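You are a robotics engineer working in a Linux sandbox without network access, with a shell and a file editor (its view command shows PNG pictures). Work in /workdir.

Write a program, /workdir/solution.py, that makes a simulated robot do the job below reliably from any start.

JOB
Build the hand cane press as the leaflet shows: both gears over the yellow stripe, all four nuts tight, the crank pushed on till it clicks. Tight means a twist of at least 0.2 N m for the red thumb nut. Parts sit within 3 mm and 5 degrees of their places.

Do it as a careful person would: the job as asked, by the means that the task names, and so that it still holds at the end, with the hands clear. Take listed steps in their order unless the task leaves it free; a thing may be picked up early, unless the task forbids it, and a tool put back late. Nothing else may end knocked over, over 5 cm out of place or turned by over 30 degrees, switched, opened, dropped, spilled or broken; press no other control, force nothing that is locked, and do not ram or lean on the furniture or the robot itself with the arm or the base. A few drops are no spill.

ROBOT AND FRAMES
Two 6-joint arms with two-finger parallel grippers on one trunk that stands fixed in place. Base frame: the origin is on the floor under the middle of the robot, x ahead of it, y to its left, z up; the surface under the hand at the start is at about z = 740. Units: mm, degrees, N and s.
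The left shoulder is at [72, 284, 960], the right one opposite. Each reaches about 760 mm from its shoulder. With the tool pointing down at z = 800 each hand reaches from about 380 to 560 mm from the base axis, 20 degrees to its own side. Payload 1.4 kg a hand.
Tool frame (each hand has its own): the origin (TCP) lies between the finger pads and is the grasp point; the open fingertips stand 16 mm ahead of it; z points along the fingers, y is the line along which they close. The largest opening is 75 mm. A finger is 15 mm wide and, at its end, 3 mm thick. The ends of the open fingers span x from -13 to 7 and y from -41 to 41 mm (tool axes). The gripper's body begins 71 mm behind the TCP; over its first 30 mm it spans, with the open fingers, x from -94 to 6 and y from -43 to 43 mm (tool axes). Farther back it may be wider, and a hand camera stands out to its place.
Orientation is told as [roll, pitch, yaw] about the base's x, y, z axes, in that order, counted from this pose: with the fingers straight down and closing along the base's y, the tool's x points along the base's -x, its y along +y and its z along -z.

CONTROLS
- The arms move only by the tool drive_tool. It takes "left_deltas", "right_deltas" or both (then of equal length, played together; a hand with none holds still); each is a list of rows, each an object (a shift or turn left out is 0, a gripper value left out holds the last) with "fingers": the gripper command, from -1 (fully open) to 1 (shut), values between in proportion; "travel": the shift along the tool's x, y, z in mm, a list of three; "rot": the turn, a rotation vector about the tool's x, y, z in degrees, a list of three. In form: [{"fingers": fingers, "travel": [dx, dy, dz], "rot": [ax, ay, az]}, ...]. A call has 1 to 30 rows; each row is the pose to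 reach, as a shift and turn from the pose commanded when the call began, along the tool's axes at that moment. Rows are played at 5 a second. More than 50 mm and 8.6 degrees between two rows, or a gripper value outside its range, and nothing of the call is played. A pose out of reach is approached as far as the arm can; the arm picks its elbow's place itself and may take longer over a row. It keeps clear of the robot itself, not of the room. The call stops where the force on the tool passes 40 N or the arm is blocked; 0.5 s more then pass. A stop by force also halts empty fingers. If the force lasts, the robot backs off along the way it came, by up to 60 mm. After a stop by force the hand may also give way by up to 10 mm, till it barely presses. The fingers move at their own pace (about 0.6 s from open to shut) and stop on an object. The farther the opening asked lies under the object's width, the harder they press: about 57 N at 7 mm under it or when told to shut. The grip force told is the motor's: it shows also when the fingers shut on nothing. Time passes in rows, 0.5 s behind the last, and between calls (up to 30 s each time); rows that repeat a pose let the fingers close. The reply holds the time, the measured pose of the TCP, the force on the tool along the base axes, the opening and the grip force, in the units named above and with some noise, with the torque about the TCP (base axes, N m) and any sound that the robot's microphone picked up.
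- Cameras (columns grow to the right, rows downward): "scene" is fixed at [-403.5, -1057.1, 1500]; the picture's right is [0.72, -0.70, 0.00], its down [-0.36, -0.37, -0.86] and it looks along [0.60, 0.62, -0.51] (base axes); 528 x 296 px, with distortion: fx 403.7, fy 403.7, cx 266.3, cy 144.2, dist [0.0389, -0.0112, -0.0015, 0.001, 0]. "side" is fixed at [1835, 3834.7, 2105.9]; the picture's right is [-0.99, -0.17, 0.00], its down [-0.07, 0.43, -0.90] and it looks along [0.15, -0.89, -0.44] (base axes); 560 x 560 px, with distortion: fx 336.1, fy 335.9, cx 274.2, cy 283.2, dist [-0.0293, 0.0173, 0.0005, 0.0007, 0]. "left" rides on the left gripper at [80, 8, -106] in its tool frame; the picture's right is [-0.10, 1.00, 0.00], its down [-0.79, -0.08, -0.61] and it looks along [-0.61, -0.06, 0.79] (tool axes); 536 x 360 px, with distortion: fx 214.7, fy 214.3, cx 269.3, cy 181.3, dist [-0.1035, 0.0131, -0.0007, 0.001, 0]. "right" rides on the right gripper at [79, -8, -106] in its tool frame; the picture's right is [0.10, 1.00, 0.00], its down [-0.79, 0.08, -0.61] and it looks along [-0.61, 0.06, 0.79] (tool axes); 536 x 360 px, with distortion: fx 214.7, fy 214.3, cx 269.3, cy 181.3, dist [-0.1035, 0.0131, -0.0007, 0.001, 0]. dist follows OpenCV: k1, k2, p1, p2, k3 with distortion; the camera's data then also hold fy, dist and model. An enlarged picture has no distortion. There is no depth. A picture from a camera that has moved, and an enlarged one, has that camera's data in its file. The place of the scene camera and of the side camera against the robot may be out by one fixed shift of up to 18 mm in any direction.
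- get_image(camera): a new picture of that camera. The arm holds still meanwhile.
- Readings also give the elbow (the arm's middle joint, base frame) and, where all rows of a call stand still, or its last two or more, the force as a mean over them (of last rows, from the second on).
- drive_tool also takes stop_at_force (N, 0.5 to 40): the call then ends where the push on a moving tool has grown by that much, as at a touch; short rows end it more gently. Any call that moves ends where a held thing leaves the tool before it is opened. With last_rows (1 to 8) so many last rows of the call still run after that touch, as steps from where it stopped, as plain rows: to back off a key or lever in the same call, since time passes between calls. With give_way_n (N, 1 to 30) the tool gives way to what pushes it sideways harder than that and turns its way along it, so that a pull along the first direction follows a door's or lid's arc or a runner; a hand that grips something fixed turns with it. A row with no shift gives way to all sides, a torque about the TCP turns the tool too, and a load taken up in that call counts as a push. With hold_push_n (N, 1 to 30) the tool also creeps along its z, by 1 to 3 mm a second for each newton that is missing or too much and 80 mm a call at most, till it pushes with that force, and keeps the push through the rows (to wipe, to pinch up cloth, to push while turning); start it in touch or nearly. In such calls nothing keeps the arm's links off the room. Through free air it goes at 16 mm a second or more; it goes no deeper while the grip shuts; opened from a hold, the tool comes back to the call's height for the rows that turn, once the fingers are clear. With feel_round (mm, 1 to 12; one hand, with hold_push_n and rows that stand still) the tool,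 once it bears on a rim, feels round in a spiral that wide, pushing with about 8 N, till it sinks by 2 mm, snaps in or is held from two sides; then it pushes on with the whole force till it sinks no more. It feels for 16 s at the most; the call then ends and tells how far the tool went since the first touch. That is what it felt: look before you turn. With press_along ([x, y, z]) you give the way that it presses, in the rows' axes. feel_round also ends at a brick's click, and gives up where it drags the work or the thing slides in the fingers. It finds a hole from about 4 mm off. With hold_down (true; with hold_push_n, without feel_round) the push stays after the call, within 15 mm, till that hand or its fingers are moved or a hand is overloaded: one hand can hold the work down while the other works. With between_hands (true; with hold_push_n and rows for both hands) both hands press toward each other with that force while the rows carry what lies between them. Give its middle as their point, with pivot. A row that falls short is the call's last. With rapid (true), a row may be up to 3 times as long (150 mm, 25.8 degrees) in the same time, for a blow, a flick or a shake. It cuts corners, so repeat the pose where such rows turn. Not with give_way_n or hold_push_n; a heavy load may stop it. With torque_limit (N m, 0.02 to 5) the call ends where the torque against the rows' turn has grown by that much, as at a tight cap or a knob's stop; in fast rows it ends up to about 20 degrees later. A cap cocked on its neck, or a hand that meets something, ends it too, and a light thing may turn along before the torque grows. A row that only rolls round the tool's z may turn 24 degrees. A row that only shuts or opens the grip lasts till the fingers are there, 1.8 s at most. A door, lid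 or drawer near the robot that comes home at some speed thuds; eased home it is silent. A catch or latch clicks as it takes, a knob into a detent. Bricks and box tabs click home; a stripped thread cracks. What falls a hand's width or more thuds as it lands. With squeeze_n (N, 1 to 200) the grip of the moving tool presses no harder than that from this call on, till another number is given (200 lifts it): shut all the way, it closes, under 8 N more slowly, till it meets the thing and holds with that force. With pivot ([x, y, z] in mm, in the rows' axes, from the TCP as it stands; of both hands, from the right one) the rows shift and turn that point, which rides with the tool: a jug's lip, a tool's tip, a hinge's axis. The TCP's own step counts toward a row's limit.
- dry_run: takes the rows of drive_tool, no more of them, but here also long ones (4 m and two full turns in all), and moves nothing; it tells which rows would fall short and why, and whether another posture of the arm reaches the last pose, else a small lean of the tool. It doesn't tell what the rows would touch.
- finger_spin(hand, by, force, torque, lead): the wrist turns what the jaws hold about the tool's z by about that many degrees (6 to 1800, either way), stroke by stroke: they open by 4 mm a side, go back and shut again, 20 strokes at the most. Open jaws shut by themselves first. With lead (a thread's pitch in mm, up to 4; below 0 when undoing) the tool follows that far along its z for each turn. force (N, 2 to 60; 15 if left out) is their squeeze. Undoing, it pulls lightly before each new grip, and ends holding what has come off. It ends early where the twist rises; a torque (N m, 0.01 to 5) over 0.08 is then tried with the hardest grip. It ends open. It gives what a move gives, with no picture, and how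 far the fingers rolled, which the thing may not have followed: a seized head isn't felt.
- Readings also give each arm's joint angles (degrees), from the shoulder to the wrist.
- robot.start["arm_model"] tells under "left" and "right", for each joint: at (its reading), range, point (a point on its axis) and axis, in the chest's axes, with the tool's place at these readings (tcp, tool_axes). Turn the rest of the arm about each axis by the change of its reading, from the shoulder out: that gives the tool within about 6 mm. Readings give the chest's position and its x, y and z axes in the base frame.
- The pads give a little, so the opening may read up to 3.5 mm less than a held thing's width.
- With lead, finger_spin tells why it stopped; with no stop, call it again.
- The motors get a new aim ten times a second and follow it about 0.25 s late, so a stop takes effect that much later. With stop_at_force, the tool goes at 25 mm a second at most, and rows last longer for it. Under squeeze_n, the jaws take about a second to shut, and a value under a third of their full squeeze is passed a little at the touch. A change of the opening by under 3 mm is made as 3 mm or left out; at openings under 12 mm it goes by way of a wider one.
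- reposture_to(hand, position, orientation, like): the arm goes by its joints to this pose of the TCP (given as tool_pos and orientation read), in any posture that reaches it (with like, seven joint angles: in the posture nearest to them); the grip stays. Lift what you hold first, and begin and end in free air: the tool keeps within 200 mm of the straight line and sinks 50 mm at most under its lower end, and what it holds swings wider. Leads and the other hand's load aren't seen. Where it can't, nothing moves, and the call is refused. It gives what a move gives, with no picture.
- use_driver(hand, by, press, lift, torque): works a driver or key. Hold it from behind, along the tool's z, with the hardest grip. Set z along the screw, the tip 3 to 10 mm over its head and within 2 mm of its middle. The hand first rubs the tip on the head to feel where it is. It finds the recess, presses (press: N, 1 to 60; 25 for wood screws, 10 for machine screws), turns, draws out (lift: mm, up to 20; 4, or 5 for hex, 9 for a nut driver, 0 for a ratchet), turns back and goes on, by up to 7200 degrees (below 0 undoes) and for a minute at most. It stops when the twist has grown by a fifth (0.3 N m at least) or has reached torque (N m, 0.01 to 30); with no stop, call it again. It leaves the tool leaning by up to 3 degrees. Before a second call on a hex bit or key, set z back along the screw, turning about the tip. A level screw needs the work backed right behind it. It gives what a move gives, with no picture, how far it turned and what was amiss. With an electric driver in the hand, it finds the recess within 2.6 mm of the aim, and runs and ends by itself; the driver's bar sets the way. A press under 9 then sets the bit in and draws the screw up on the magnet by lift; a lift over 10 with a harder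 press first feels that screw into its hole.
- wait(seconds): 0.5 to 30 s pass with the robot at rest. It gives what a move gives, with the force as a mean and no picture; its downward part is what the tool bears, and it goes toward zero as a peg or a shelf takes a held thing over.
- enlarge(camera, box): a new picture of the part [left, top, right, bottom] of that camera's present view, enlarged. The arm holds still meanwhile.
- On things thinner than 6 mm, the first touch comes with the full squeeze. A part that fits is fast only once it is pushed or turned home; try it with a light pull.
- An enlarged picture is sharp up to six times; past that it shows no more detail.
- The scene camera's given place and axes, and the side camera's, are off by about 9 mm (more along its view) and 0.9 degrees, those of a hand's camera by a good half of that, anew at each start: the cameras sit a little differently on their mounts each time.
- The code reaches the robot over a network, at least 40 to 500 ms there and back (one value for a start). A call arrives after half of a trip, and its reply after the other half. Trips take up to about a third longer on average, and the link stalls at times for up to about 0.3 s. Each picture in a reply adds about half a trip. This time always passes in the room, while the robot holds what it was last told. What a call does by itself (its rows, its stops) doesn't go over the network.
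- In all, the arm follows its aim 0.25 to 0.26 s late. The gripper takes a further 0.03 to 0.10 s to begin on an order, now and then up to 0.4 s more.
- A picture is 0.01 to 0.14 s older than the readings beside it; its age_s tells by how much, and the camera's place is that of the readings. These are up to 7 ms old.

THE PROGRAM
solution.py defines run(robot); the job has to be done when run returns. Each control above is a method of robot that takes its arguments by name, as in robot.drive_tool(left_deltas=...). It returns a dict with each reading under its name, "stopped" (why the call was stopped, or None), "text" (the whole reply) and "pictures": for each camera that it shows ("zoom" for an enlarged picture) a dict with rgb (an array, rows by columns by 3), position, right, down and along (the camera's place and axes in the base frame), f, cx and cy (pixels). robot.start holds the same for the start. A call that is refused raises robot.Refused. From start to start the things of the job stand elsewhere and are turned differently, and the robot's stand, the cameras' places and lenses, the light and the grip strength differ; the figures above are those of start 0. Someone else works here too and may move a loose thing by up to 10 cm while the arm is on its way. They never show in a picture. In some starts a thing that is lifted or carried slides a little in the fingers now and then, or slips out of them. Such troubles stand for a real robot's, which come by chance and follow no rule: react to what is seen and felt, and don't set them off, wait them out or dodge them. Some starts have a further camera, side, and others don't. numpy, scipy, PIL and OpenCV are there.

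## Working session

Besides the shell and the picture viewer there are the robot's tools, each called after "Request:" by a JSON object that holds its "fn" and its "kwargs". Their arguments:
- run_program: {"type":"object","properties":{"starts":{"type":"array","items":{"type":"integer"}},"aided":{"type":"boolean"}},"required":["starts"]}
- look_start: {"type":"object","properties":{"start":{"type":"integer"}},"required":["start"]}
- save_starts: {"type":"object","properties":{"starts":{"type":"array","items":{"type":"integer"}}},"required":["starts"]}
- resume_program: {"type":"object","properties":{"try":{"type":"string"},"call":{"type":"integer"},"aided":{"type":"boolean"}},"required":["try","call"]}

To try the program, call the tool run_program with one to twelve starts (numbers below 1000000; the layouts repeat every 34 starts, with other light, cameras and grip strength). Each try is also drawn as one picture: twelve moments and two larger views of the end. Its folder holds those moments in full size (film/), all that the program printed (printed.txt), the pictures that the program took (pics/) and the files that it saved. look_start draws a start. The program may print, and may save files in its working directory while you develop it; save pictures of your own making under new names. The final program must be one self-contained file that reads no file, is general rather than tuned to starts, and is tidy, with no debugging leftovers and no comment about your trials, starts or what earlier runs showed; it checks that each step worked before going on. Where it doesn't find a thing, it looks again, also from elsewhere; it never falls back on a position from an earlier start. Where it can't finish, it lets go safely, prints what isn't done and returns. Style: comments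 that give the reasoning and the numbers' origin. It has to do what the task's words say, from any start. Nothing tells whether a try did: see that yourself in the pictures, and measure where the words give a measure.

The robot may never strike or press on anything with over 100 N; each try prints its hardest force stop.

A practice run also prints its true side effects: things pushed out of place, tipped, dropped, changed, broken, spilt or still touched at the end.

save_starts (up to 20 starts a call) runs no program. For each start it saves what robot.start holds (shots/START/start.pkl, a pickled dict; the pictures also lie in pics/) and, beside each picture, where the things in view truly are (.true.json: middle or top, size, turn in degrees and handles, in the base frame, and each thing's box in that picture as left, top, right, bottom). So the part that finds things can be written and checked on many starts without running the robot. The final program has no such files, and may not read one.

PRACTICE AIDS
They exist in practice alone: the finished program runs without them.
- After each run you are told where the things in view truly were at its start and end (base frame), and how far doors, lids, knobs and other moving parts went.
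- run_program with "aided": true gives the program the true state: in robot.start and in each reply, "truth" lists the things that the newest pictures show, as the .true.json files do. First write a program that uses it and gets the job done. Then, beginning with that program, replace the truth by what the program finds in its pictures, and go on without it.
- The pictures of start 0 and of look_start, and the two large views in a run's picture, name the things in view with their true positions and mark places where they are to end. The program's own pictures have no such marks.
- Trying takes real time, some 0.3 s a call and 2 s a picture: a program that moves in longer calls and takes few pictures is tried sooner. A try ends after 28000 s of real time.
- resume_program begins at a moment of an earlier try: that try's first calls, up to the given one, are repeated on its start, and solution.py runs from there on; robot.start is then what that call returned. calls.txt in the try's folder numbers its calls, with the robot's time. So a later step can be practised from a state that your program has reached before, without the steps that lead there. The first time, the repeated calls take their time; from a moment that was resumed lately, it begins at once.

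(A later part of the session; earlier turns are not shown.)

```bash
cd /workdir; cat src/92_handle.py
```

```text
# ----------------------------------------------------------------------------
# Taking parts up and putting them down
# ----------------------------------------------------------------------------
class Handler(Bench):
    def relocate(self, picture, part, thorough):
        """Corrects a loose part's pose by a picture; False if it isn't there."""
        kind, screens = part.kind, [(shape, T, 1.0) for shape, T in self.world.solids(part) if shape is not CRADLES]
        if not picture.shows(part.middle[None])[0] and not thorough:
            return False
        # From another posture the arm's errors shift things by up to 15 mm.
        T = guesses(picture, kind.shape, kind.colour, part.pose[None], 15 / kind.shape.radius, 1, 0.06)[0]
        ray = T[:3, 3] - picture.eye
        T[:3, 3] -= ray * self.world.hovering(kind, T) / ray[2]
        T = refine(picture, kind, T, springs((10, 10, 3), 6 if kind.leans else (0.6, 0.6, 6)), 4, screens)
        score, share = likeness(picture, kind, T, screens)
        if thorough and score < kind.sure + 0.05 and kind not in (SHORT, LONG):
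            rival, other = recognise(picture, kind, picture.project(part.middle)[0], screens)
            if rival > score + 0.02:
                score, T = rival, other
        if score < kind.sure - (0.17 if thorough else 0.05) or share < 0.3:
            return False
        part.rise = self.world.hovering(kind, T)
        part.pose = shift(z=-part.rise) @ T
        return True

    def inspect(self, hand, part):
        """A close look at a part and its neighbours. If the part has gone, it is struck off."""
        world = self.world
        near = [p for p in world.parts if p is not part and not p.fitted and p.kind not in (SHORT, LONG)
                and norm(p.middle - part.middle) < 45 + p.kind.shape.radius + min(part.kind.shape.radius, 30)]
        if near:
            picture = hand.look(np.vstack([apply(p.pose, p.kind.shape.probes) for p in near]), 15)
            for other in near:
                self.relocate(picture, other, False)
        if self.relocate(hand.look(apply(part.pose, part.kind.shape.probes), 24), part, True):
            return True
        world.parts.remove(part)
        self.search(part.middle)
        return False

    def search(self, point):
        """Looks for missing parts round a point, first with the hand that is nearer."""
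        side = 1 if point[1] > 0 else -1
        for hand, turned in ((self.hands[side], 0), (self.hands[side], 30 * side), (self.hands[-side], 0)):
            picture = self.overview(hand, point, turned, margin=170)
            if picture is not None and self.note_parts([picture]):
                return True
        return False

    def take(self, part, side, onward):
        """Picks a part up. onward: what each grip, on each twin, will cost later. Returns the grip and twin."""
        hand, kind, world = self.hands[side], part.kind, self.world
        later = onward.min(1) + kind.grip_costs
        for looks in range(4):
            costs, tools = world.pick_costs(side, part, later)
            costs += later[:, None]
            if looks:
                costs += (3 - np.einsum('ijkl,kl->ij', tools[..., :3, :3], hand.tool[:3, :3])) * 4      # rather stay as it is
            if costs.min() == np.inf:
                return None
            i, j = np.unravel_index(costs.argmin(), costs.shape)
            tool, step = tools[i, j], gap(hand.tool, lifted(tools[i, j], HOVER))
            if looks and norm(step[:3]) < 25 and norm(step[3:]) < 20 or looks == 3:
                break
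            if not self.travel(hand, joints(side, lifted(tool, HOVER)), WIDEST) or not self.inspect(hand, part):
                return None
        # The fingers go down halfway between the part and its neighbours.
        openings = np.minimum(kind.widths[i] + 2 * PLAY + np.arange(0, 15, 2), WIDEST)
        clear = world.clearance(side, np.tile(tool, (len(openings), 1, 1)), openings, world.solids(part))
        opening = openings[np.minimum(clear + 1.5, (openings - kind.widths[i]) / 2).argmax()]
        tool, seen = shift(z=part.rise) @ tool, shift(z=part.rise) @ part.pose
        hand.glide(lifted(tool, HOVER), opening=opening)
        down = hand.glide(tool, 10) and hand.settle(tool, 2.5, 2) < 4
        if down:
            hand.grip(0)
        if not down or not -5 < hand.opening - kind.widths[i] < 4.5:
            hand.grip(opening)
            hand.glide(lifted(hand.tool, HOVER), 10)
            return None
        j = onward[i].argmin()
        hand.part, hand.width, hand.weight, hand.slipped_at = part, hand.opening, kind.weight, part.middle
        hand.held = inv(hand.tool) @ seen @ kind.twins[costs[i].argmin()] @ inv(kind.twins[j])
        hand.held = hand.squared(hand.held, inv(kind.grips[i, j]))
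        hand.glide(shift(z=HOVER) @ hand.tool, 12)
        self.check_hold(hand)
        return i, j

    def check_hold(self, hand, press=None):
        """Looks how the part lies in the fingers; False if it doesn't show there."""
        part = hand.part
        picture = hand.look(apply(hand.tool @ hand.held, part.kind.shape.probes), 8)
        kind, tool, T = part.kind, hand.tool, hand.tool @ hand.held
        screens = [(shape, S, 1.0) for shape, S in self.world.solids(part, press=press) if shape is not CRADLES]
        # The pads fix it across them; along them it may slide and swing.
        stiffness = springs((3, 0.7, 3), 6 if kind is NUT else (1.5, 6, 1.5), tool[:3, :3])
        found = refine(picture, kind, T, stiffness, 3, screens)
        score = likeness(picture, kind, found, screens)[0]
        if score < kind.sure - 0.1:
            swung = np.array([tool @ shift(z=z) @ turn('y', a) @ hand.held for a in range(-40, 41, 8) for z in (0, 6, 12)])
            for start in [T] + guesses(picture, kind.shape, kind.colour, swung, 8 / kind.shape.radius, 3, 0.05):
                start = tool @ shift(y=-(inv(tool) @ start @ inv(hand.held))[1, 3]) @ inv(tool) @ start
                other = refine(picture, kind, start, stiffness, 6, screens)
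                rival = likeness(picture, kind, other, screens)[0] - 0.06
                if rival > score:
                    score, found = rival, other
        if score > 0.3:      # glare may spoil the colour
            if kind is NUT:      # how its ribs stand is of no account
                found[:3, :3] = least_turn(T[:3, 2], found[:3, 2]) @ T[:3, :3]
            hand.held = inv(tool) @ found
        return score > 0.3

    def let_go(self, hand, play=PLAY):
        hand.relax()
        hand.grip(min(hand.width + 2 + 2 * play, WIDEST))
        hand.part = None

    def put_down(self, hand, T):
        """Sets the held part on the table at pose T."""
        part = hand.part
        if not self.travel(hand, joints(hand.side, shift(z=HOVER) @ T @ inv(hand.held))):
            raise Mishap('the arm was stopped on its way')
        self.check_hold(hand)
        tool = T @ inv(hand.held)
        hand.glide(shift(z=3) @ tool, 10)
        hand.weight = 0.0
        hand.glide(shift(z=-3) @ tool)      # a little too low, so that it surely rests
        part.pose = shift(z=-self.world.hovering(part.kind, hand.tool @ hand.held)) @ hand.tool @ hand.held
        self.let_go(hand)
        hand.glide(lifted(tool, HOVER), 12)

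    def empty_hands(self):
        """After a mishap: puts down what a hand still holds, and looks for what it has lost."""
        world = self.world
        for side, hand in self.hands.items():
            part = hand.part
            if part and (self.check_hold(hand) or hand.opening > 4):
                poses, costs = world.resting_places(part.kind, world.solids(part))
                poses, costs = np.vstack([[part.pose], *poses]), np.r_[0, costs.ravel()]      # or back where it lay
                poses = (poses[:, None] @ part.kind.twins).reshape(-1, 4, 4)
                tools = poses @ inv(hand.held)
                costs = np.repeat(costs, len(part.kind.twins)) + world.reach_costs(side, tools, TABLE_Z - 20)
                best = np.argsort(costs)[:300]
                costs = costs[best] - world.clearance(side, tools[best], hand.opening + 2 * PLAY, world.solids(part))
                if costs.min() == np.inf:
                    raise Unfinished(f'there is nowhere to put the {part.kind.name} down')
                self.put_down(hand, poses[best[costs.argmin()]])
            elif part:
                hand.part, hand.weight = None, 0.0
                world.parts.remove(part)
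                self.search(np.r_[hand.slipped_at[:2], TABLE_Z + BOARD])

    def move(self, part, ends, keep_out=(), worth=np.inf):
        """Carries a part to a spot from which it is better taken; False if there is no way to that costs less than worth."""
        starts = {side: self.world.pick_costs(side, part)[0] for side in self.hands}
        stop = self.world.stopover(part, starts, ends, keep_out)
        if stop is None or stop[0] > worth:
            return False
        _, side, T, there = stop
        if self.take(part, side, there):
            self.put_down(self.hands[side], T)
        return True

    def unblock(self, part, ends):
        """Moves away a neighbour that keeps the hands from a part. ends gives a kind's grip costs for fitting."""
        world = self.world
        near = [p for p in world.parts if p is not part and not p.fitted and p.kind not in (SHORT, LONG)
                and norm(p.middle - part.middle) < p.kind.shape.radius + part.kind.shape.radius + 50]
        near.sort(key=lambda p: min(world.pick_costs(side, part, without=p)[0].min() for side in self.hands))
        room_for_it = (Shape([box((-60, 60), (-60, 60), (-30, 30))], pitch=40), pose(part.middle))
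        return any(self.move(p, ends(p.kind), [room_for_it]) for p in near)

    # -- drawing the frame near --------------------------------------------------
    def draw_near(self, ends):
        """Slides the frame along the lane between the boards, to where both hands can reach into it."""
        world, bench = self.world, self.stands[0]
        ways = np.arange(0, 181, 5)
        middles = apply(bench, ways[:, None] * -Y_AXIS)
        way = ways[(middles[:, 0] > 427) & (world.ground.within(world.ground.table, middles) > 70)].max(initial=0)
        goal, lane = bench @ shift(y=-way), Shape([box((-108, 108), (-88 - way, 0), (0, 50))], pitch=40)
        for _ in range(10):
            blocking = [p for p in world.parts if way and not p.fitted
                        and lane.distance(apply(inv(bench) @ p.pose, p.kind.shape.corners)).min() < 0]
            if not any(self.move(p, ends(p.kind, goal), [(lane, bench), (FRAME, goal)]) for p in blocking):
                break
        for splay in (12, 18, 15):
            if norm(gap(world.press, goal)[:3]) < 15:
                break
            self.drag(goal, splay)
            self.review_frame()

    def review_frame(self):
        """Finds out where the frame stands after it has moved."""
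        self.stands.append(self.world.press)
        if not any([self.view_frame(hand, *view) for hand in self.hands.values() for view in ((20, 50, 0), (60, 45, 0))]):
            raise Unfinished('the press frame was lost from sight')

    def drag(self, goal, splay):
        """Each hand pinches a pier, the low pillar at the front of a cheek, and they draw the frame to the goal.

        The hands point inward by splay degrees, or they would be too close to each other.
        """
        world, start, hands = self.world, self.world.press, list(self.hands.values())
        grips, stands = [], np.array([start, *line(start, goal, 30, 5)])
        for hand in hands:
            across = rot('z', -hand.side * splay) @ X_AXIS
            options = np.array([T for T, _, _ in pinches((-hand.side * CHEEK_X, -60, 62), across, -UP, 15, range(20, 71, 5), [0])])
            tools = stands[:, None] @ options
            costs = strain(slack(joints(hand.side, tools))).max(0) + tightness(world.clearance(hand.side, tools[0], 42, world.solids()))
            if costs.min() == np.inf:
                return
            grips.append(options[costs.argmin()])
        arrived = []
        for hand, grip in zip(hands, grips):
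            self.arch(hand, joints(hand.side, start @ grip @ shift(z=-60)), 50)
            picture = hand.look(apply(start, FRAME.probes))
            seen, score, _ = fit(picture, FRAME, start, springs(6, 1), (16, 10, 6, 4), 'green')
            arrived.append(score > 0.45 and hand.glide(seen @ grip, 12, 42) and norm(gap(hand.tool, seen @ grip)[:3]) < 5)
        if all(arrived):
            for hand in hands:
                hand.grip(0)
            self.pull(hands, goal)
        drive_both(hands, [[hand.q] * 3 for hand in hands], (44, 44))
        drive_both(hands, [hand.led(hand.straight(hand.tool, shift(z=30) @ hand.tool @ shift(z=-50), 15)) for hand in hands])

    def pull(self, hands, goal):
        aim = self.world.press
        grips = [inv(aim) @ hand.tool for hand in hands]
        pinched, leads = np.array([grip[:3, 3] for grip in grips]), np.zeros((2, 3))
        for _ in range(int(norm(gap(aim, goal)[:3]) / 12) + 10):
            # The arms give some 25 mm before the frame slides, so each aim leads by what its hand has lagged.
            # Across the lane they share one lead, so that they don't work against each other.
            lags = apply(inv(aim), [hand.tool[:3, 3] for hand in hands]) - pinched
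            lags[:, 0], lags[:, 2] = lags[:, 0].mean(), 0
            if np.allclose(aim, goal) and norm(lags).max() < 4 or norm(leads).max() > 55:
                break
            leads, aim = leads - 0.6 * lags, line(aim, goal, 12, 2)[0]
            if not drive_both(hands, [[joints(hand.side, aim @ shift(*lead) @ grip)] for hand, grip, lead in zip(hands, grips, leads)]):
                break
        # The arms must stop pulling before the fingers open, or they would spring away.
        drive_both(hands, [[hand.q] * 2 for hand in hands])
        tools = np.array([hand.tool[:3, 3] for hand in hands])
        across, before = tools[1] - tools[0], pinched[1] - pinched[0]
        R = rot('z', np.degrees(np.arctan2(across[1], across[0]) - np.arctan2(before[1], before[0])))
        self.world.press = pose(np.r_[(tools.mean(0) - R @ pinched.mean(0))[:2], TABLE_Z], R)
```

```bash
cd /workdir; cat src/95_job.py; cat exp/r1.py exp/spy.py
```

```text
# ----------------------------------------------------------------------------
# Building the press
# ----------------------------------------------------------------------------
PITCH = 1.25         # of the studs' thread (M8)
LOOSE_NUT = 8.5      # a nut slips down to this height above its seat before the thread begins


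class Builder(Handler):
    def __init__(self, robot):
        super().__init__(robot)
        self.steps, self.frame_moved = leaflet(), False

    def end_costs(self, kind, press=None):
        """For each side, what each grip on a kind of part costs for fitting it in any of its open places."""
        places = [place for step in self.steps for place in step if place.kind is kind and place.part is None]
        return {side: np.min([self.world.place_costs(side, place, self.world.press if press is None else press)[0]
                              for place in places], axis=0) for side in self.hands}

    def fetch(self, places):
        """Gets a part into a hand, in a grip that suits one of the places.

        Returns the hand, that place and how far above it the hand must let go.
        """
        world, kind = self.world, places[0].kind
        plans = {side: np.array([world.place_costs(side, place, world.press) for place in places]) for side in self.hands}
        ends = {side: plan[:, 0].min(0) for side, plan in plans.items()}
        if min(cost.min() for cost in ends.values()) == np.inf:
            raise Unfinished(f'neither hand can reach the place of the {kind.name}')
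        for _ in range(10):
            loose = [p for p in world.parts if p.kind is kind and not p.fitted]
            if not loose:
                if not self.note_parts(self.tour()) and not self.note_parts(self.tour(25, 260)):
                    break
                continue
            later = {side: ends[side].min(1) + kind.grip_costs for side in ends}
            direct = {(p, side): (world.pick_costs(side, p, later[side])[0].min(1) + later[side]).min() for p in loose for side in ends}
            part, side = min(direct, key=direct.get)
            # A second grip after a stop on the way is better than one poor grip.
            if direct[part, side] > 15 and any(self.move(p, ends, worth=direct[part, side] - 2) for p in loose):
                continue
            if direct[part, side] < np.inf:
                grip = self.take(part, side, ends[side])
                if grip:
                    costs, drops = plans[side][:, :, grip[0], grip[1]].T
                    return self.hands[side], places[costs.argmin()], drops[costs.argmin()]
            elif not any(self.unblock(p, self.end_costs) for p in loose):
                world.parts.remove(part)      # it may have been mistaken
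                self.search(part.middle)
        raise Unfinished(f'no {kind.name} could be taken up')

    def sight(self, hand, press):
        """Where the frame is seen from here, which is all that counts."""
        world = self.world
        picture = hand.look(apply(press, FRAME.corners), 5)
        if hand.part:
            picture.screens.append((hand.part.kind.shape, hand.tool @ hand.held, 1.5))

        def fitted(T, mm, reaches):
            screens = [(p.kind.shape, T @ p.pose, 1.0) for p in world.parts if p.fitted]
            return fit(picture, FRAME, T, springs(mm, mm / 6), reaches, 'green', screens, most=700)[:2]

        T, score = fitted(press, 5, (14, 9, 6, 4, 3))
        if score < self.FRAME_MET:
            turned = np.array([press @ turn('z', a) for a in range(-24, 25, 4)])
            for start in guesses(picture, FRAME, 'green', turned, 0.5, 3, 0.04):
                other, rival = fitted(fitted(start, 20, (24, 16, 10))[0], 5, (9, 6, 4, 3))
                if rival > score + 0.04:
                    T, score = other, rival
        moved = gap(world.press, T)
        if score < 0.42 or norm(moved[:2]) > 25 or abs(moved[5]) > 6:
            self.frame_moved = True
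            raise Mishap('the frame is not where it was')
        return T

    def line_up(self, hand, T, press):
        """Brings the held part to pose T (press axes) by sight. Returns the frame as seen."""
        for _ in range(4):
            press = self.sight(hand, press)
            if not self.check_hold(hand, press) and hand.opening < 4:
                raise Mishap('the fingers are empty')
            tool = press @ T @ inv(hand.held)
            step = gap(hand.tool, tool)
            near = norm(step[:3]) < 4 and norm(step[3:]) < 2.5
            if not near:
                hand.glide(tool, 10)
            hand.settle(tool, 1.3, 2)
            if near:
                break
        return press

    def advance(self, hand, start, end):
        """Takes the held part from one pose to another, in stages so short that a snag does no harm."""
        way = unit(end[:3, 3] - start[:3, 3])
        for T in line(start, end, 15, 6):
            hand.glide(T @ inv(hand.held), 4)
            for force in (3, 5, None):
                if gap(hand.tool @ hand.held, T)[:3] @ way < 3.5:
                    break
                if force is None:
                    return False
                hand.rattle(T @ inv(hand.held), force * way)
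        return True

    def insert(self, hand, place, drop):
        """Brings the held part along its way. Returns the frame as last seen."""
        world, kind = self.world, place.kind
        if not self.travel(hand, joints(hand.side, world.press @ place.way[0] @ inv(hand.held))):
            raise Mishap('the arm was stopped on its way')
        press = self.sight(hand, world.press)
        self.check_hold(hand, press)
        cost, height = world.place_costs(hand.side, place, world.press, hand)
        if cost == np.inf:
            raise Mishap(f'the {kind.name} has slid too far in the fingers')
        # A nut slips 6 mm on to its stud before the thread begins; the crank's catch is some way down its socket.
        goal = {NUT: shift(z=LOOSE_NUT - 1), CRANK: shift(x=10)}.get(kind, shift(z=max(drop, height.item()))) @ place.pose
        corners = [*place.way, goal]
        for k, (here, there) in enumerate(zip(corners, corners[1:])):
            hand.retreat.append(press @ here @ inv(hand.held))
            if k < min(place.stations):
                hand.glide(press @ there @ inv(hand.held), 8)
                continue
            for _ in range(8):
                press = self.line_up(hand, here, press)
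                if self.advance(hand, press @ here, press @ there):
                    break
                hand.glide(press @ here @ inv(hand.held), 8)
            else:
                raise Mishap(f'the {kind.name} would not go in')
        return press

    def fit_part(self, places):
        hand, place, drop = self.fetch([place for place in places if place.part is None])
        part, kind = hand.part, place.kind
        press = self.sight(hand, self.insert(hand, place, drop))
        self.check_hold(hand, press)
        log('HELD AT', gap(press @ place.pose, hand.tool @ hand.held))
        if kind is NUT:
            self.start_thread(hand, place, press)
        elif kind is CRANK:
            self.push_on(hand, place, press)
        elif not drop:
            self.bed(hand, press @ place.pose)
        self.let_go(hand, 3)
        part.fitted, part.pose, place.part = True, place.pose, part
        if kind is CRANK:
            hand.retreat = [hand.tool @ shift(z=-50)]
        elif kind is NUT:
            hand.retreat = [shift(z=25) @ hand.tool]
        else:
            hand.retreat = [T for T in hand.retreat if T[2, 3] > hand.tool[2, 3] + 20] + [lifted(hand.tool, 20)]
        hand.back_out()
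        if kind is NUT:
            return self.screw_down(place)
        self.verify(hand, place, self.sight(hand, press))

    def attempt(self, step, *arguments):
        """Does a step; after a mishap, gets the hands clear and empty and tries again."""
        for _ in range(6):
            try:
                for hand in self.hands.values():
                    hand.back_out()
                self.empty_hands()
                if self.frame_moved:
                    self.review_frame()
                    self.frame_moved = False
                    self.draw_near(self.end_costs)
                return step(*arguments)
            except Mishap as mishap:
                trouble = str(mishap)
                log('MISHAP', trouble)
        raise Unfinished(trouble)

    def verify(self, hand, place, press):
        T = press @ place.pose
        picture = hand.look(apply(T, place.kind.shape.probes), 15)
        screens = [(shape, S, 1.0) for shape, S in self.world.solids(place.part, press=press) if shape is not CRADLES]
        found = refine(picture, place.kind, T, springs(3, 3), 4, screens)
        log('VERIFY', place.kind.name, gap(place.pose, inv(press) @ found))
        return likeness(picture, place.kind, found, screens)

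    def bed(self, hand, T):
        """Presses the held part down lightly and rocks it sideways, so that it finds the bottom of its seat."""
        tool = T @ inv(hand.held)
        hand.weight, hand.push = 0.0, -3 * UP
        rocks = [nudge(tool, np.r_[mm * T[:3, 1], 0, 0, 0]) for mm in (0, 4, 4, -4, -4, 2, -2, 0)]
        hand.play([q + k * SHAKE for q, k in zip(joints(hand.side, np.array(rocks)), FADING)])
        return gap(T, hand.tool @ hand.held)

    # -- nuts --------------------------------------------------------------------
    def start_thread(self, hand, place, press):
        """Turns a nut that has slipped on to its stud as far as the grip that brought it allows."""
        span = min(self.world.strokes(hand.side, place, inv(hand.held))[0], 120)
        tools = press @ shift(z=LOOSE_NUT) @ place.pose @ turn('z', -np.linspace(0, span, span // 7 + 2)) @ inv(hand.held)
        hand.push = -3 * UP
        hand.play(joints(hand.side, tools), torque_limit=0.3)

    def nut_height(self, hand, place, press, height):
        """How far a nut is seen above its seat, near a guess; None if it doesn't show on its stud."""
        T = press @ shift(z=height) @ place.pose
        picture = hand.look(apply(T, NUT.shape.probes), 10)
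        found = refine(picture, NUT, T, springs((0.2, 0.2, 5), 1), 5)
        off = gap(place.pose, inv(press) @ found)
        log('NUT AT', off, 'guess', height)
        return off[2] if likeness(picture, NUT, found)[0] > 0.3 else None

    def screw_down(self, place):
        """Runs a nut down stroke by stroke, with the hand and tilt that give the longest stroke, and tightens it."""
        world, press = self.world, self.world.press
        options = [(world.strokes(side, place, grip), side, grip, tilt) for side in self.hands for tilt in range(-40, 41, 5)
                   for grip, _, _ in [next(pinches((0, 0, 3), Y_AXIS, -UP, 26, [tilt], [9]))]]
        spans, side, grip, _ = max(options, key=lambda option: min(option[0].max(), 200) - abs(option[3]))
        hand, span, height = self.hands[side], min(spans.max(), 200), LOOSE_NUT
        first = 5 * (spans.argmax() + (spans.max() - span) // 10)
        log('STROKE', side, _, first, span)
        if span < 30:
            raise Unfinished('neither hand can turn a nut')
        seen = [press, press]      # the frame as it shows from the two ends of the stroke

        def aims(start, end, pace, z):
            shares = np.linspace(start, end, int(abs(end - start) * span / pace) + 2)
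            return list(joints(side, np.array([nudge(seen[0], s * gap(*seen)) @ shift(z=z) @ place.pose @ turn('z', -first - s * span)
                                               for s in shares]) @ grip))

        self.travel(hand, aims(1, 1, 20, 35)[0], 42)
        seen[0] = seen[1] = self.sight(hand, press)
        hand.play(hand.led(aims(1, 0, 8, 35)))
        seen[0] = self.sight(hand, seen[0])
        hand.retreat = [hand.tool]
        hand.glide(forward(side, aims(0, 0, 20, height)[0]), 8)
        stuck = 0
        for n in range(int(14 * 360 / span)):
            if n % 4 == 0 or height < 2.5:
                seen[0] = self.sight(hand, seen[0])
                now = self.nut_height(hand, place, seen[0], height)
                height = height if now is None else now
            near = height < 1.2 + PITCH * span / 360
            hand.push = -2 * UP * (n < 2)
            path = aims(0, 1, 5 if near else 14, max(height, 0))
            hand.play(path[:1] * 2)
            hand.grip(0, squeeze_n=18)
            free = hand.play(path, torque_limit=0.15 if near else 0.3, rapid=not near)
            turned = np.clip(np.argmin(norm(np.array(path) - hand.q)) / (len(path) - 1), 0, 1)
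            log('fwd', n, height, turned, gap(forward(side, path[-1]), hand.tool), hand.opening, hand.reading('contact_force'), hand.reading('ft_torque').round(2).tolist(), hand.reply['time'])
            height -= PITCH * turned * span / 360
            hand.relax()
            hand.grip(42)
            if n == 0:
                seen[1] = self.sight(hand, seen[1])
            hand.play(aims(turned, 0, 20, max(height, 0)), rapid=True)
            if not free and near:
                path = aims(0, min(1, 60 / span), 1.5, 0)
                hand.play(path[:1] * 2)
                hand.grip(0, squeeze_n=45)
                for part in (path[:len(path) // 2], path[len(path) // 2:]):
                    free = hand.play(part, torque_limit=0.3)
                    log('tight', free, gap(forward(side, path[0]), hand.tool), hand.opening, hand.reading('contact_force'), hand.reading('ft_torque').round(2).tolist())
                    if not free:
                        break
                hand.relax()
                hand.grip(42)
                if not free:
                    break
                hand.play(path[::-5] + path[:1])
        hand.grip(42, squeeze_n=200)
        self.nut_height(hand, place, self.sight(hand, seen[0]), 0)
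        hand.back_out()

    # -- the crank -----------------------------------------------------------------
    def push_on(self, hand, place, press):
        for force in (5, 9, 13, 17, 21, 25):
            hand.rattle(press @ shift(x=4) @ place.pose @ inv(hand.held), -force * press[:3, 0], (0, 1.5, -1.5, 1.5, -1.5, 0))
            log('pushed', force, gap(press @ place.pose, hand.tool @ hand.held), hand.reading('contact_force'))
            if 'click' in hand.reply['text']:
                break
        hand.play([hand.q] * 2)
        press = self.sight(hand, press)
        self.check_hold(hand, press)
        log('CRANK AT', gap(press @ place.pose, hand.tool @ hand.held))


@guarded
def run(robot):
    job=Builder(robot); JOB[:]=[job]
    job.get_bearings(); job.survey(); checkpoint(job,'survey')
    job.attempt(job.draw_near,job.end_costs); checkpoint(job,'near')
    failed=set()
    for n,step in enumerate(job.steps):
        for m in range(1 if step[0].kind is CRANK else len(step)):
            if failed & {2,3,4,5} and n in (3,4,5,6,10) or 7 in failed and n==8: continue
            try: job.attempt(job.fit_part,step)
            except Unfinished as e: log('UNFINISHED',e); failed.add(n)
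            except robot.Refused as e: log('REFUSED',traceback.format_exc()); failed.add(n)
            truth(); checkpoint(job,f's{n}_{m}')
    for h in job.hands.values(): h.back_out()
    job.empty_hands()
    job.view_frame(job.hands[-1],60,45,0); truth()
    job.view_frame(job.hands[1],20,50,0); truth()
    print('failed',failed)
# ---- development wrapper: logs, overlays, checkpoints ----
import pickle,time,os,functools,traceback,builtins
np.set_printoptions(precision=1,suppress=True,linewidth=200)
LOGF=open('log.txt','w'); os.makedirs('ov',exist_ok=True); os.makedirs('ck',exist_ok=True)
STATE=dict(calls=0,depth=0,pic=None,t=0.)
def log(*a):
    LOGF.write(f"{STATE['calls']:4d} {'  '*STATE['depth']}"+' '.join(f'{x:.2f}' if isinstance(x,(float,np.floating)) else str(x) for x in a)+'\n'); LOGF.flush()
SHAPES={k.name:k.shape for k in KINDS+[LONG]}; SHAPES.update(frame=FRAME,cradles=CRADLES,f0=FINGER_SHAPES[0],f1=FINGER_SHAPES[1],body=BODY_SHAPE)
NAMED={**{'S'+n:s for n,s in SHAPES.items()},**{'K'+k.name:k for k in KINDS+[LONG]}}
class Spy:
    def __init__(s,r): s.r=r; s.start=r.start
    def __getattr__(s,n):
        f=getattr(s.r,n)
        if n=='Refused': return f
        def g(**k):
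            r=f(**k); STATE['calls']+=1; STATE['t']=r.get('time',STATE['t']); STATE['reply']=r
            if r.get('truth'): STATE['truth']=r['truth']
            t=r['text']; extra=[l for l in t.split('\n') if l.strip() and not l.startswith(('left_','right_','time','chest')) and 'joints allow' not in l and not l.startswith('stops so far')]
            if n!='enlarge' and (r['stopped'] or extra): log('!!',n,r['stopped'],' | '.join(extra)[:400])
            return r
        return g
def flush_pic():
    p=STATE['pic']
    if p is None: return
    im=(255*np.clip(p.rgb/255,0,1)**0.8).astype(np.uint8); im=cv2.resize(im,None,fx=2,fy=2,interpolation=cv2.INTER_CUBIC)
    for (S,_),(T,scr) in p.fits.items():
        k,_=S.seen_edges(apply(inv(T),p.eye)); X=apply(T,S.points[k]); X=X[p.shows(X,scr)]
        for a,b in (p.project(X)[0]*2+.5).round().astype(int): cv2.circle(im,(int(a),int(b)),1,(255,0,255) if S is FRAME else (0,255,255),-1)
    cv2.imwrite(f'ov/{p.n:04d}.jpg',im[::-1,::-1,::-1],[1,88]); STATE['pic']=None
_look,_fit,_like=Hand.look,fit,likeness
def look_(s,*a,**k):
    flush_pic(); p=_look(s,*a,**k); p.n=STATE['calls']; p.fits={}; STATE['pic']=p
    d=dict(STATE['reply']['pictures']['zoom']); d['rgb']=cv2.imencode('.png',d['rgb'])[1]
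    pickle.dump(dict(pic=d,camera=p.camera,tool=s.tool,opening=s.opening,gains=s.gains.copy(),side=s.side,held=s.held if s.part else None,kind=s.part.kind.name if s.part else None,
        press=JOB[0].world.press if JOB and JOB[0].world else None,where=STATE.get('where')),open(f'ov/{p.n:04d}.pkl','wb'))
    return p
Hand.look=look_
def fit(picture,shape,T,stiffness,reaches,colour=None,screens=(),belief=None,most=400):
    r=_fit(picture,shape,T,stiffness,reaches,colour,screens,belief,most)
    if not STATE.get('quiet') and hasattr(picture,'fits'):
        picture.fits[(shape,tuple(np.round(T[:3,3]/40)))]=(r[0],screens)
        log('fit',[n for n,s in SHAPES.items() if s is shape],r[1],r[2].count,gap(T,r[0]))
    return r
def likeness(picture,kind,T,screens=()):
    r=_like(picture,kind,T,screens)
    if not STATE.get('quiet'): log('likeness',kind.name,*r)
    return r
def quiet(name):
    f=globals()[name]
    def g(*a,**k):
        q=STATE.get('quiet'); STATE['quiet']=True
        try: r=f(*a,**k)
        finally: STATE['quiet']=q
        if not q and name=='recognise':
            log('recognise',a[1].name,r[0])
            if r[1] is not None: a[0].fits[(a[1].shape,'r')]=(r[1],())
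        if name=='find_parts':
            for p in r:
                log('found',p.kind.name,p.middle,'up',p.pose[2,:3])
                for pic in a[0]: pic.fits[(p.kind.shape,id(p))]=(p.pose,())
            for pic in a[0]: STATE['pic']=pic; flush_pic()
        return r
    globals()[name]=g
for n in ('recognise','find_parts','seek_frame'): quiet(n)
def brief(x):
    if isinstance(x,Hand): return x.name
    if isinstance(x,Part): return f'{x.kind.name}@{x.middle}'
    if isinstance(x,Place): return f'{x.kind.name}>{x.pose[:3,3]}'
    if isinstance(x,np.ndarray): return f'T{x[:3,3]}' if x.shape==(4,4) else str(x) if x.size<8 else '.'
    if isinstance(x,(tuple,list)) and len(x)<5: return '('+','.join(brief(y) for y in x)+')'
    if isinstance(x,(float,np.floating)): return f'{x:.2f}'
    return str(x) if isinstance(x,(int,bool,str,np.integer,np.bool_,type(None))) else '.'
def trace(cls,name):
    f=getattr(cls,name)
    def g(s,*a,**k):
        log(name,*[brief(x) for x in a]); STATE['depth']+=1; w=STATE.get('where'); STATE['where']=name
        try: r=f(s,*a,**k)
        finally: STATE['depth']-=1; STATE['where']=w
        log(name,'->',brief(r)); return r
    setattr(cls,name,g)
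def aimed(name):
    f=getattr(Hand,name)
    def g(s,T,*a,**k):
        r=f(s,T,*a,**k); log(s.name,name,T[:3,3],'miss',gap(T,s.tool),'F',s.reading('contact_force'),'open',s.opening); return r
    setattr(Hand,name,g)
for n in ('glide','settle'): aimed(n)
aimed('rattle')
_grip=Hand.grip
def grip_(s,o,**k):
    T=s.tool; _grip(s,o,**k); log(s.name,'grip',o,'->',s.opening,s.reading('finger_force'),'moved',gap(T,s.tool))
Hand.grip=grip_
_both=drive_both
def drive_both(hands,aims,*a,**k):
    r=_both(hands,aims,*a,**k); log('both',*[f"{h.tool[:3,3]} lag{gap(forward(h.side,q[-1]),h.tool)} F{h.reading('contact_force')}" for h,q in zip(hands,aims)]); return r
_arch=Bench.arch
def arch_(s,h,q,*a):
    r=_arch(s,h,q,*a); log(h.name,'arch',q,'miss',gap(forward(h.side,q),h.tool),'dq',(h.q-q).round(2).tolist()); return r
Bench.arch=arch_
for c in (Bench,Handler,Builder):
    for n,f in list(vars(c).items()):
        if callable(f) and not isinstance(f,staticmethod) and n not in('__init__','arch','travel','viewpoint','sight_frame','balance','relocate','attempt','end_costs'): trace(c,n)
def truth():
    T=STATE.get('truth') or []; f=[t for t in T if 'frame' in t['name']]
    if not f: return log('TRUTH none')
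    F=pose((*f[0]['centre'][:2],740),rot('z',f[0]['yaw'])); W=JOB[0].world.press
    if F[:3,0]@W[:3,0]<0: F=F@turn('z',180)
    out=[]
    for t in T:
        c=apply(inv(F),t['centre'])
        if abs(c[0])<150 and abs(c[1])<90 and t is not f[0]: out.append(f"{t['name'].split()[0][:5]}{c.round().astype(int).tolist()}y{(t['yaw']-f[0]['yaw']+90)%180-90:.0f}t{t['tilt']}".replace(' ',''))
    log('TRUTH',f[0]['centre'][:2],f[0]['yaw'],' '.join(out))
JOB=[]; TRACE=[]
_take=Hand.take
def take_(s,reply,command):
    _take(s,reply,command); TRACE.append(dict(j=s.reading('joint angles'),pos=s.reading('tool_pos'),call=STATE['calls'],side=s.side,q=s.read_q,aim=joints(s.side,s.command),F=s.reading('contact_force'),M=s.reading('ft_torque'),part=s.part.kind.name if s.part else None,where=STATE.get('where'),tag=STATE.get('tag'),true=s.q,bias=s.bias.copy(),held=s.held))
Hand.take=take_
class P(pickle.Pickler):
    def persistent_id(s,o):
        if isinstance(o,Spy): return 'robot'
        if isinstance(o,(Shape,Kind)):
            for n,v in NAMED.items():
                if v is o: return n
        if isinstance(o,type) and o.__name__ in('Hand','Part','World','Ground','Place','Builder'): return 'C'+o.__name__
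def checkpoint(job,tag,**extra):
    flush_pic(); P(open(f'ck/{tag}.pkl','wb')).dump((STATE['calls'],job,extra)); log('CHECKPOINT',tag,'call',STATE['calls'],'t',STATE['t'],'cpu',time.process_time(),'rss',__import__('resource').getrusage(0).ru_maxrss//1000,time.strftime('%H:%M:%S'))
def restore(robot,path):
    class U(pickle.Unpickler):
        def persistent_load(s,n): return robot if n=='robot' else globals()[n[1:]] if n[0]=='C' else NAMED[n]
    STATE['calls'],job,extra=U(open(path,'rb')).load()
    fresh=leaflet()
    for a,b in zip(fresh,job.steps):
        for x,y in zip(a,b): x.part=y.part
    for h in job.hands.values():
        for k,v in dict(bias=np.zeros(6),weight=0.,push=np.zeros(3),retreat=[]).items(): h.__dict__.setdefault(k,v)
        h.__dict__.pop('droop',None)
    for p in job.world.parts: p.__dict__.setdefault('rise',0.)
    job.steps=fresh; job.__dict__.setdefault('frame_moved',False); JOB[:]=[job]
    return job
def guarded(f):
    def run(robot):
        try: f(Spy(robot))
        except Exception: log(traceback.format_exc()); builtins.print(traceback.format_exc()[-600:])
        flush_pic(); pickle.dump(TRACE,open('trace.pkl','wb'))
    return run
```

```bash
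cd /workdir; cat tools/sum.py tools/lg.sh tools/ovs.py tools/off.py; ls runs/024_start1 | head -20; python3 tools/sum.py 024 | cut -c1-900 | head -60
```

```text
import sys,re,glob
for d in sorted(glob.glob(f'/workdir/runs/{sys.argv[1]}_*'),key=lambda d:int(d.split('start')[1])):
    out=[];ev=[]
    for l in open(d+'/log.txt'):
        w=l.split()
        if len(w)<2: continue
        if w[1]=='CHECKPOINT':
            s=''; last=None;n=0
            for e in ev+[None]:
                if e==last: n+=1
                else:
                    if last: s+=last+(str(n) if n>1 else '')+' '
                    last,n=e,1
            out.append(f"{w[2]}@{w[0]}"+(f"[{s.strip()}]" if s else '')); ev=[]; tail=' '.join(w[7:])
        elif w[1]=='MISHAP': ev.append('M:'+('slip' if 'slipped' in l else 'slid' if 'slid' in l else 'nogo' if 'not go' in l else 'frame' if 'frame' in l else w[-1]))
        elif w[1]=='UNFINISHED': ev.append('UNF:'+w[2])
        elif w[1]=='take' and w[2]=='->' and w[3]=='None': ev.append('miss')
        elif w[1]=='inspect' and w[2]=='->' and w[3]=='False': ev.append('gone')
        elif w[1]=='put_down' and w[2]!='->': ev.append('put')
        elif w[1]=='drag' and w[2]!='->': ev.append('drag')
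        elif w[1]=='advance' and w[2]=='->' and w[3]=='False': ev.append('snag')
        elif w[1]=='REFUSED' or w[0].startswith('Traceback'): ev.append('CRASH')
        elif 'heard' in l: ev.append(l.split('heard:')[1].split()[0].strip(','))
    print(d.split('_')[-1],' '.join(out),ev,tail)
#!/bin/bash
# lg.sh RUN from to [grep -v pattern] [width]
awk -v a=$2 -v b=$3 '$1>=a && $1<=b' /workdir/runs/$1/log.txt | grep -vE "${4:-@@@}" | sed 's/  */ /g; s/\[ /[/g; s/ \]/]/g' | cut -c1-${5:-150}
import sys,glob; sys.path.insert(0,'/workdir/tools')
from dev import *
r=sys.argv[1]; sel=[]
for a in sys.argv[2:]:
    s,ns=a.split(':')
    for n in ns.split(','):
        lo,hi=(n.split('-')*2)[:2] if '-' not in n else n.split('-')
        sel+=[(f'{s}:{int(f[-8:-4])}',f) for f in sorted(glob.glob(f'/workdir/runs/{r}_start{s}/ov/*.jpg')) if int(lo)<=int(f[-8:-4])<=int(hi)]
nx=1 if len(sel)==1 else 2 if len(sel)<=4 else 3 if len(sel)<=9 else 4; w={1:900,2:640,3:480,4:400}[nx]
mont([cv2.imread(f)[...,::-1] for _,f in sel],nx,w=w,h=w*2//3,flip=False,labels=[n for n,_ in sel])
# offline: load sources + spy's restore
import sys; sys.path.insert(0,'/workdir/tools')
from dev import *
def offline(g):
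    load_src('99',g); os.makedirs('/tmp/off',exist_ok=True); os.chdir('/tmp/off'); exec(open('/workdir/exp/spy.py').read(),g)
calls.txt
ck
film
film.png
log.txt
ov
pics
printed.txt
solution.py
trace.pkl
start1 survey@74 near@111[drag] s0_0@187[snag2] s1_0@260[snag4] s2_0@299[gone miss gone miss] s2_1@393[miss put snag2] s3_0@435 s4_0@466 s4_1@521[put snag] s5_0@690[snag8 M:nogo put gone miss gone miss gone miss gone miss gone miss gone miss gone miss] s6_0@718 s6_1@740 s7_0@774[snag] s7_1@816[snag] s8_0@952 s8_1@1109 s8_2@1240[snag] s8_3@1545[thud2] s9_0@1579 s10_0@1631[snag] [] cpu 81.23 rss 492 23:19:50
start2 survey@74 near@104[drag3] s0_0@104[UNF:neither] s1_0@151 s2_0@290[snag8 M:nogo put gone miss gone miss gone miss gone miss gone miss gone miss gone miss gone miss gone miss gone miss UNF:no] s2_1@330[gone miss gone miss gone miss gone miss gone miss gone miss gone miss gone miss gone miss gone miss UNF:no] s7_0@373[put] s7_1@426[put] s8_0@707 s8_1@1071 s8_2@1269[gone miss put] s8_3@1320[gone miss gone miss gone miss gone miss gone miss gone miss gone miss gone miss gone miss gone miss UNF:no] s9_0@1438[put4 miss put3 miss2 UNF:no] [] cpu 77.08 rss 506 22:56:36
start3 survey@52 near@98[put drag3] s0_0@98[UNF:neither] s1_0@138 s2_0@207[gone miss gone miss gone miss gone miss gone miss gone miss gone miss gone miss gone miss gone miss UNF:no] s2_1@277[gone miss gone miss gone miss gone miss gone miss gone miss gone miss gone miss gone miss gone miss UNF:no] s7_0@319[put] s7_1@361[put] s8_0@648 s8_1@1188[snag8 M:nogo put snag6 thud] s8_2@1482 s8_3@1512[UNF:neither] s9_0@1601[M:frame put drag3] [] cpu 76.22 rss 348 23:10:05
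start4 survey@52 near@118[M:slip put drag] s0_0@174[snag] s1_0@221[snag] s2_0@354[snag8 M:nogo put] s2_1@504[put10 UNF:no] s7_0@536 s7_1@571[snag] s8_0@707 s8_1@864 s8_2@992 s8_3@1156[put] s9_0@1182 [] cpu 55.27 rss 432 23:00:56
start5 survey@52 near@103[put drag] s0_0@124[UNF:no] s1_0@169 s2_0@199 s2_1@233 s3_0@283 s4_0@313 s4_1@359[put] s5_0@414[gone miss UNF:no] s7_0@441 s7_1@467 s8_0@601 s8_1@756 s8_2@890 s8_3@944[gone miss2 put miss2 UNF:no] s9_0@970 [] cpu 132.17 rss 388 22:52:02
start9 survey@52 near@104[put drag] s0_0@125[miss3 UNF:no] s1_0@174 s2_0@207 s2_1@241 s3_0@284 s4_0@320 s4_1@368[put] s5_0@433[gone miss gone miss UNF:no] s7_0@460 s7_1@487 s8_0@620 s8_1@739 s8_2@898[gone miss] s8_3@1030 s9_0@1058 [] cpu 107.86 rss 381 22:54:07
start10 survey@74 near@104[drag3] s0_0@104[UNF:neither] s1_0@144 s2_0@175 s2_1@671[put M:slip snag8 M:nogo put snag8 M:nogo put gone miss gone miss gone miss gone miss gone miss gone miss snag8 M:nogo put snag8 M:nogo put snag8 M:nogo UNF:the] s7_0@719[put gone miss gone miss] s7_1@748 s8_0@918 s8_1@1086 s8_2@1399[thud] s8_3@1698 s9_0@1930[snag8 M:nogo put M:slid put M:slip snag8 M:nogo put] [] cpu 71.05 rss 497 23:25:18
start12 survey@52 near@99[put drag] s0_0@323[snag8 M:nogo put miss snag] s1_0@362 s2_0@392 s2_1@552[put10 UNF:no] s7_0@582 s7_1@611 s8_0@728 s8_1@874 s8_2@996 s8_3@1293[thud] s9_0@1325[miss] [] cpu 54.58 rss 339 23:02:52
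start17 survey@52 near@116[M:slip put drag] s0_0@161 s1_0@200 s2_0@239[snag] s2_1@455[snag8 M:nogo put snag8 M:nogo put] s3_0@616[gone miss snag8 M:nogo put miss gone miss] s4_0@645 s4_1@676 s5_0@707 s6_0@732 s6_1@760 s7_0@794 s7_1@826 s8_0@943 s8_1@1080 s8_2@1328[snag4] s8_3@1376[M:frame UNF:the] s9_0@1387[UNF:the] s10_0@1398[UNF:the] [] cpu 76.12 rss 339 23:00:39
start21 survey@52 near@98[put drag3] s0_0@140 s1_0@202[thud M:slip thud M:slip] s2_0@233 s2_1@260 s3_0@303[gone miss] s4_0@343 s4_1@400[miss put] s5_0@441[miss] s6_0@508[miss2 gone miss gone miss gone miss gone miss gone miss gone miss gone miss gone miss UNF:no] s6_1@568[gone miss gone miss gone miss gone miss gone miss gone miss gone miss gone miss gone miss gone miss UNF:no] s7_0@737[miss10 UNF:no] s7_1@901[miss10 UNF:no] s9_0@946[miss] s10_0@1056[gone miss gone miss gone miss gone miss gone miss gone miss gone miss gone miss gone miss gone miss UNF:no] [] cpu 71.00 rss 388 22:44:39
```

```bash
cd /workdir; tools/lg.sh 024_start21 440 475 'fit |likeness' 230 | head -70
```

```text
 440 sight -> T[500. 201.8 739.3]
 440 verify left long roller>[0. 0. 126.5] T[500. 201.8 739.3]
 441 VERIFY long roller [0.1 0.8 2.4 0.2 1.1 -0.1]
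 441 verify -> (0.61,0.72)
 441 fit_part -> None
 441 TRUTH [513.0, 190.0] -90.00 short[-7,1,73]y-90t90 long-[6,0,126]y-90t90 juice[-1,-1,28]y0t0 pulp[-1,-3,29]y0t0 brass[65,0,59]y0t0 white[65,-1,100]y0t0 brass[-63,1,59]y0t0 white[-64,0,100]y0t0
 441 CHECKPOINT s5_0 call 441 t 758.00 cpu 37.86 rss 386 22:30:17
 441 empty_hands
 441 empty_hands -> None
 441 fit_part (black block>[64. 0. 139.5],black block>[-64. 0. 139.5])
 441 fetch (black block>[64. 0. 139.5],black block>[-64. 0. 139.5])
 441 take black block@[321.6 -159.6 760.9] 1 .
 442 left arch [-68.7 51.7 66.6 44.7 -36.9 -63.] miss [-0.6 -5. 3.2 -0.6 0.4 -0.2] dq [-0.07, 0.46, -1.71, 0.89, 0.65, -0.03]
 442 inspect left black block@[321.6 -159.6 760.9]
 443 inspect -> True
 444 left glide [312.5 -156.5 834.3] miss [2.9 -0.1 -2.8 0.5 0.2 0.3] F [2. -7.3 -1.8] open 45.00
 445 !! drive_tool None left hand out of reach, approached as far as the arm can: row 1 (row 1: the arm would meet the robot's body; short by 13.0 mm and 1.0 degrees)
 445 left glide [312.5 -156.8 774.3] miss [2.9 0.6 51.6 0.3 0.2 0.4] F [-1.1 6.2 -0.1] open 45.00
 447 !! drive_tool None left hand out of reach, approached as far as the arm can: row 1 (row 1: the arm would meet the robot's body; short by 14.0 mm and 1.0 degrees)
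 447 left settle [312.5 -156.8 774.3] miss [9.2 -3.4 59.2 -0.7 -0.4 0.7] F [-1.4 1.4 1.6] open 45.00
 448 left grip 45.00 -> 45.00 0.1 moved [0.1 0.1 -0. -0. 0. 0.]
 449 left glide [321.8 -159. 893.5] miss [8. -7.4 69.8 -2.1 -0.7 0.2] F [-2.5 5.3 -1.9] open 45.00
 449 take -> None
 449 take black block@[321.6 -156.8 761.] 1 .
 450 left arch [-68.7 50.8 68.2 43.8 -37.1 -63.3] miss [6.4 -6.5 54.1 -1.2 -0.5 0.4] dq [0.4, -1.47, -9.57, 9.77, 0.02, -0.02]
 450 inspect left black block@[321.6 -156.8 761.]
 451 inspect -> True
 452 left arch [-68.9 51. 67.9 43.8 -37.1 -63.3] miss [3.1 0. 45.7 0.3 0.2 0.4] dq [0.34, -1.54, -7.85, 9.77, 0.04, -0.11]
 452 inspect left black block@[320.1 -159. 761.]
 453 inspect -> True
 454 left arch [-68.9 51. 67.9 43.8 -37.2 -63.3] miss [2.6 -2. 48. 0.2 0.2 -0.1] dq [0.24, -1.4, -8.61, 10.09, 0.19, 0.36]
 454 inspect left black block@[320.3 -159.1 761.]
 455 inspect -> True
 456 left glide [311. -158.5 834.7] miss [3.2 -3.4 47.4 -0.4 -0. 0.3] F [1.3 -2.8 2.8] open 45.00
 457 !! drive_tool None left hand out of reach, approached as far as the arm can: row 11 (row 11: the arm would meet the robot's body; short by 9.0 mm and 0.0 degrees)
 457 left glide [311. -158.7 774.7] miss [5.5 -2.9 62.8 -0.4 -0.1 0.3] F [-0.4 0.6 1.5] open 45.00
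 459 left settle [311. -158.7 774.7] miss [4.5 -5.8 60.6 -0.5 0.1 -0.1] F [3. -6.6 -0.2] open 45.00
 460 left grip 45.00 -> 45.00 0.0 moved [-0.1 0.1 -0.2 -0. -0. -0.]
 461 left glide [315.4 -163.6 895.1] miss [6. -10.3 77.2 -2.1 -0.8 0.3] F [-2.8 9.8 -3.1] open 45.00
 461 take -> None
 461 take black block@[320.1 -158.8 761.] 1 .
 462 !! drive_tool None left hand out of reach, approached as far as the arm can: row 1 (row 1: the arm can't take that pose from this posture; short by 13.0 mm and 0.0 degrees)
 462 left arch [-68.9 51. 67.8 43.9 -37. -63.2] miss [11. -17.3 138.2 -2.8 -0.7 0.2] dq [0.55, 7.95, -46.42, 35.42, 0.43, 0.33]
 462 inspect left black block@[320.1 -158.8 761.]
 463 recognise black block 0.00
 463 search [320.1 -158.8 761.]
 463 overview right [320.1 -158.8 761.] 0
 464 !! drive_tool None left hand out of reach, approached as far as the arm can: row 1 (row 1: the arm can't take that pose from this posture; short by 32.0 mm and 2.0 degrees)
 464 left arch [20. -8. 92. 78. 0. 0.] miss [30.8 -555.9 -87.9 1.5 -23. -18.7] dq [-87.34, 67.48, -72.72, 3.01, -36.27, -62.12]
 465 !! drive_tool None right hand out of reach, approached as far as the arm can: row 5 (row 5: the arm would meet the other arm; short by 12.0 mm and 2.0 degrees)
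 465 right arch [30.1 -1. 112.1 57.9 0. 0.1] miss [45.1 -108.9 59.4 -0.3 -7.3 -23.7] dq [-23.24, -4.23, -9.03, 6.52, 2.64, -0.14]
 466 overview -> .
 466 note_parts (.)
 466 found black block [317.8 -158.6 760.4] up [-0. 0. 1.]
 466 note_parts -> (black block@[317.8 -158.6 760.8])
 466 search -> True
 466 inspect -> False
 466 take -> None
 466 take black block@[317.8 -158.6 760.8] 1 .
 467 right arch [-20. -8. 92. 78. 0. 0.] miss [-53.6 -82.1 48.3 1.8 -4.5 -20.2] dq [-25.49, 1.49, -12.87, 8.74, -5.48, -3.62]
 468 !! drive_tool None left hand out of reach, approached as far as the arm can: row 1 (row 1: the arm can't take that pose from this posture; short by 26.0 mm and 1.0 degrees)
 468 left arch [-69. 51.5 66.8 45.4 -37. -64.1] miss [21.8 -5.4 142.8 -1.8 -0.6 0.5] dq [2.12, 8.65, -49.16, 37.47, 0.65, 1.87]
 468 inspect left black block@[317.8 -158.6 760.8]
 469 recognise black block 0.00
 469 search [317.8 -158.6 760.8]
 469 overview right [317.8 -158.6 760.8] 0
 470 !! drive_tool None left hand out of reach, approached as far as the arm can: row 1 (row 1: the arm can't take that pose from this posture; short by 32.0 mm and 2.0 degrees)
 470 left arch [20. -8. 92. 78. 0. 0.] miss [36.2 -548.6 -88.3 2.3 -22.3 -18.6] dq [-86.42, 66.86, -71.65, 3.21, -35.9, -61.43]
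 471 !! drive_tool None right hand out of reach, approached as far as the arm can: row 7 (row 7: the arm would meet the other arm; short by 5.0 mm and 1.0 degrees)
 471 right arch [30.4 -1.4 112.6 57.8 0.1 0.4] miss [47.6 -110.2 57. -0.1 -6.5 -24.2] dq [-24.04, -3.28, -9.47, 6.61, 2.11, -0.34]
```

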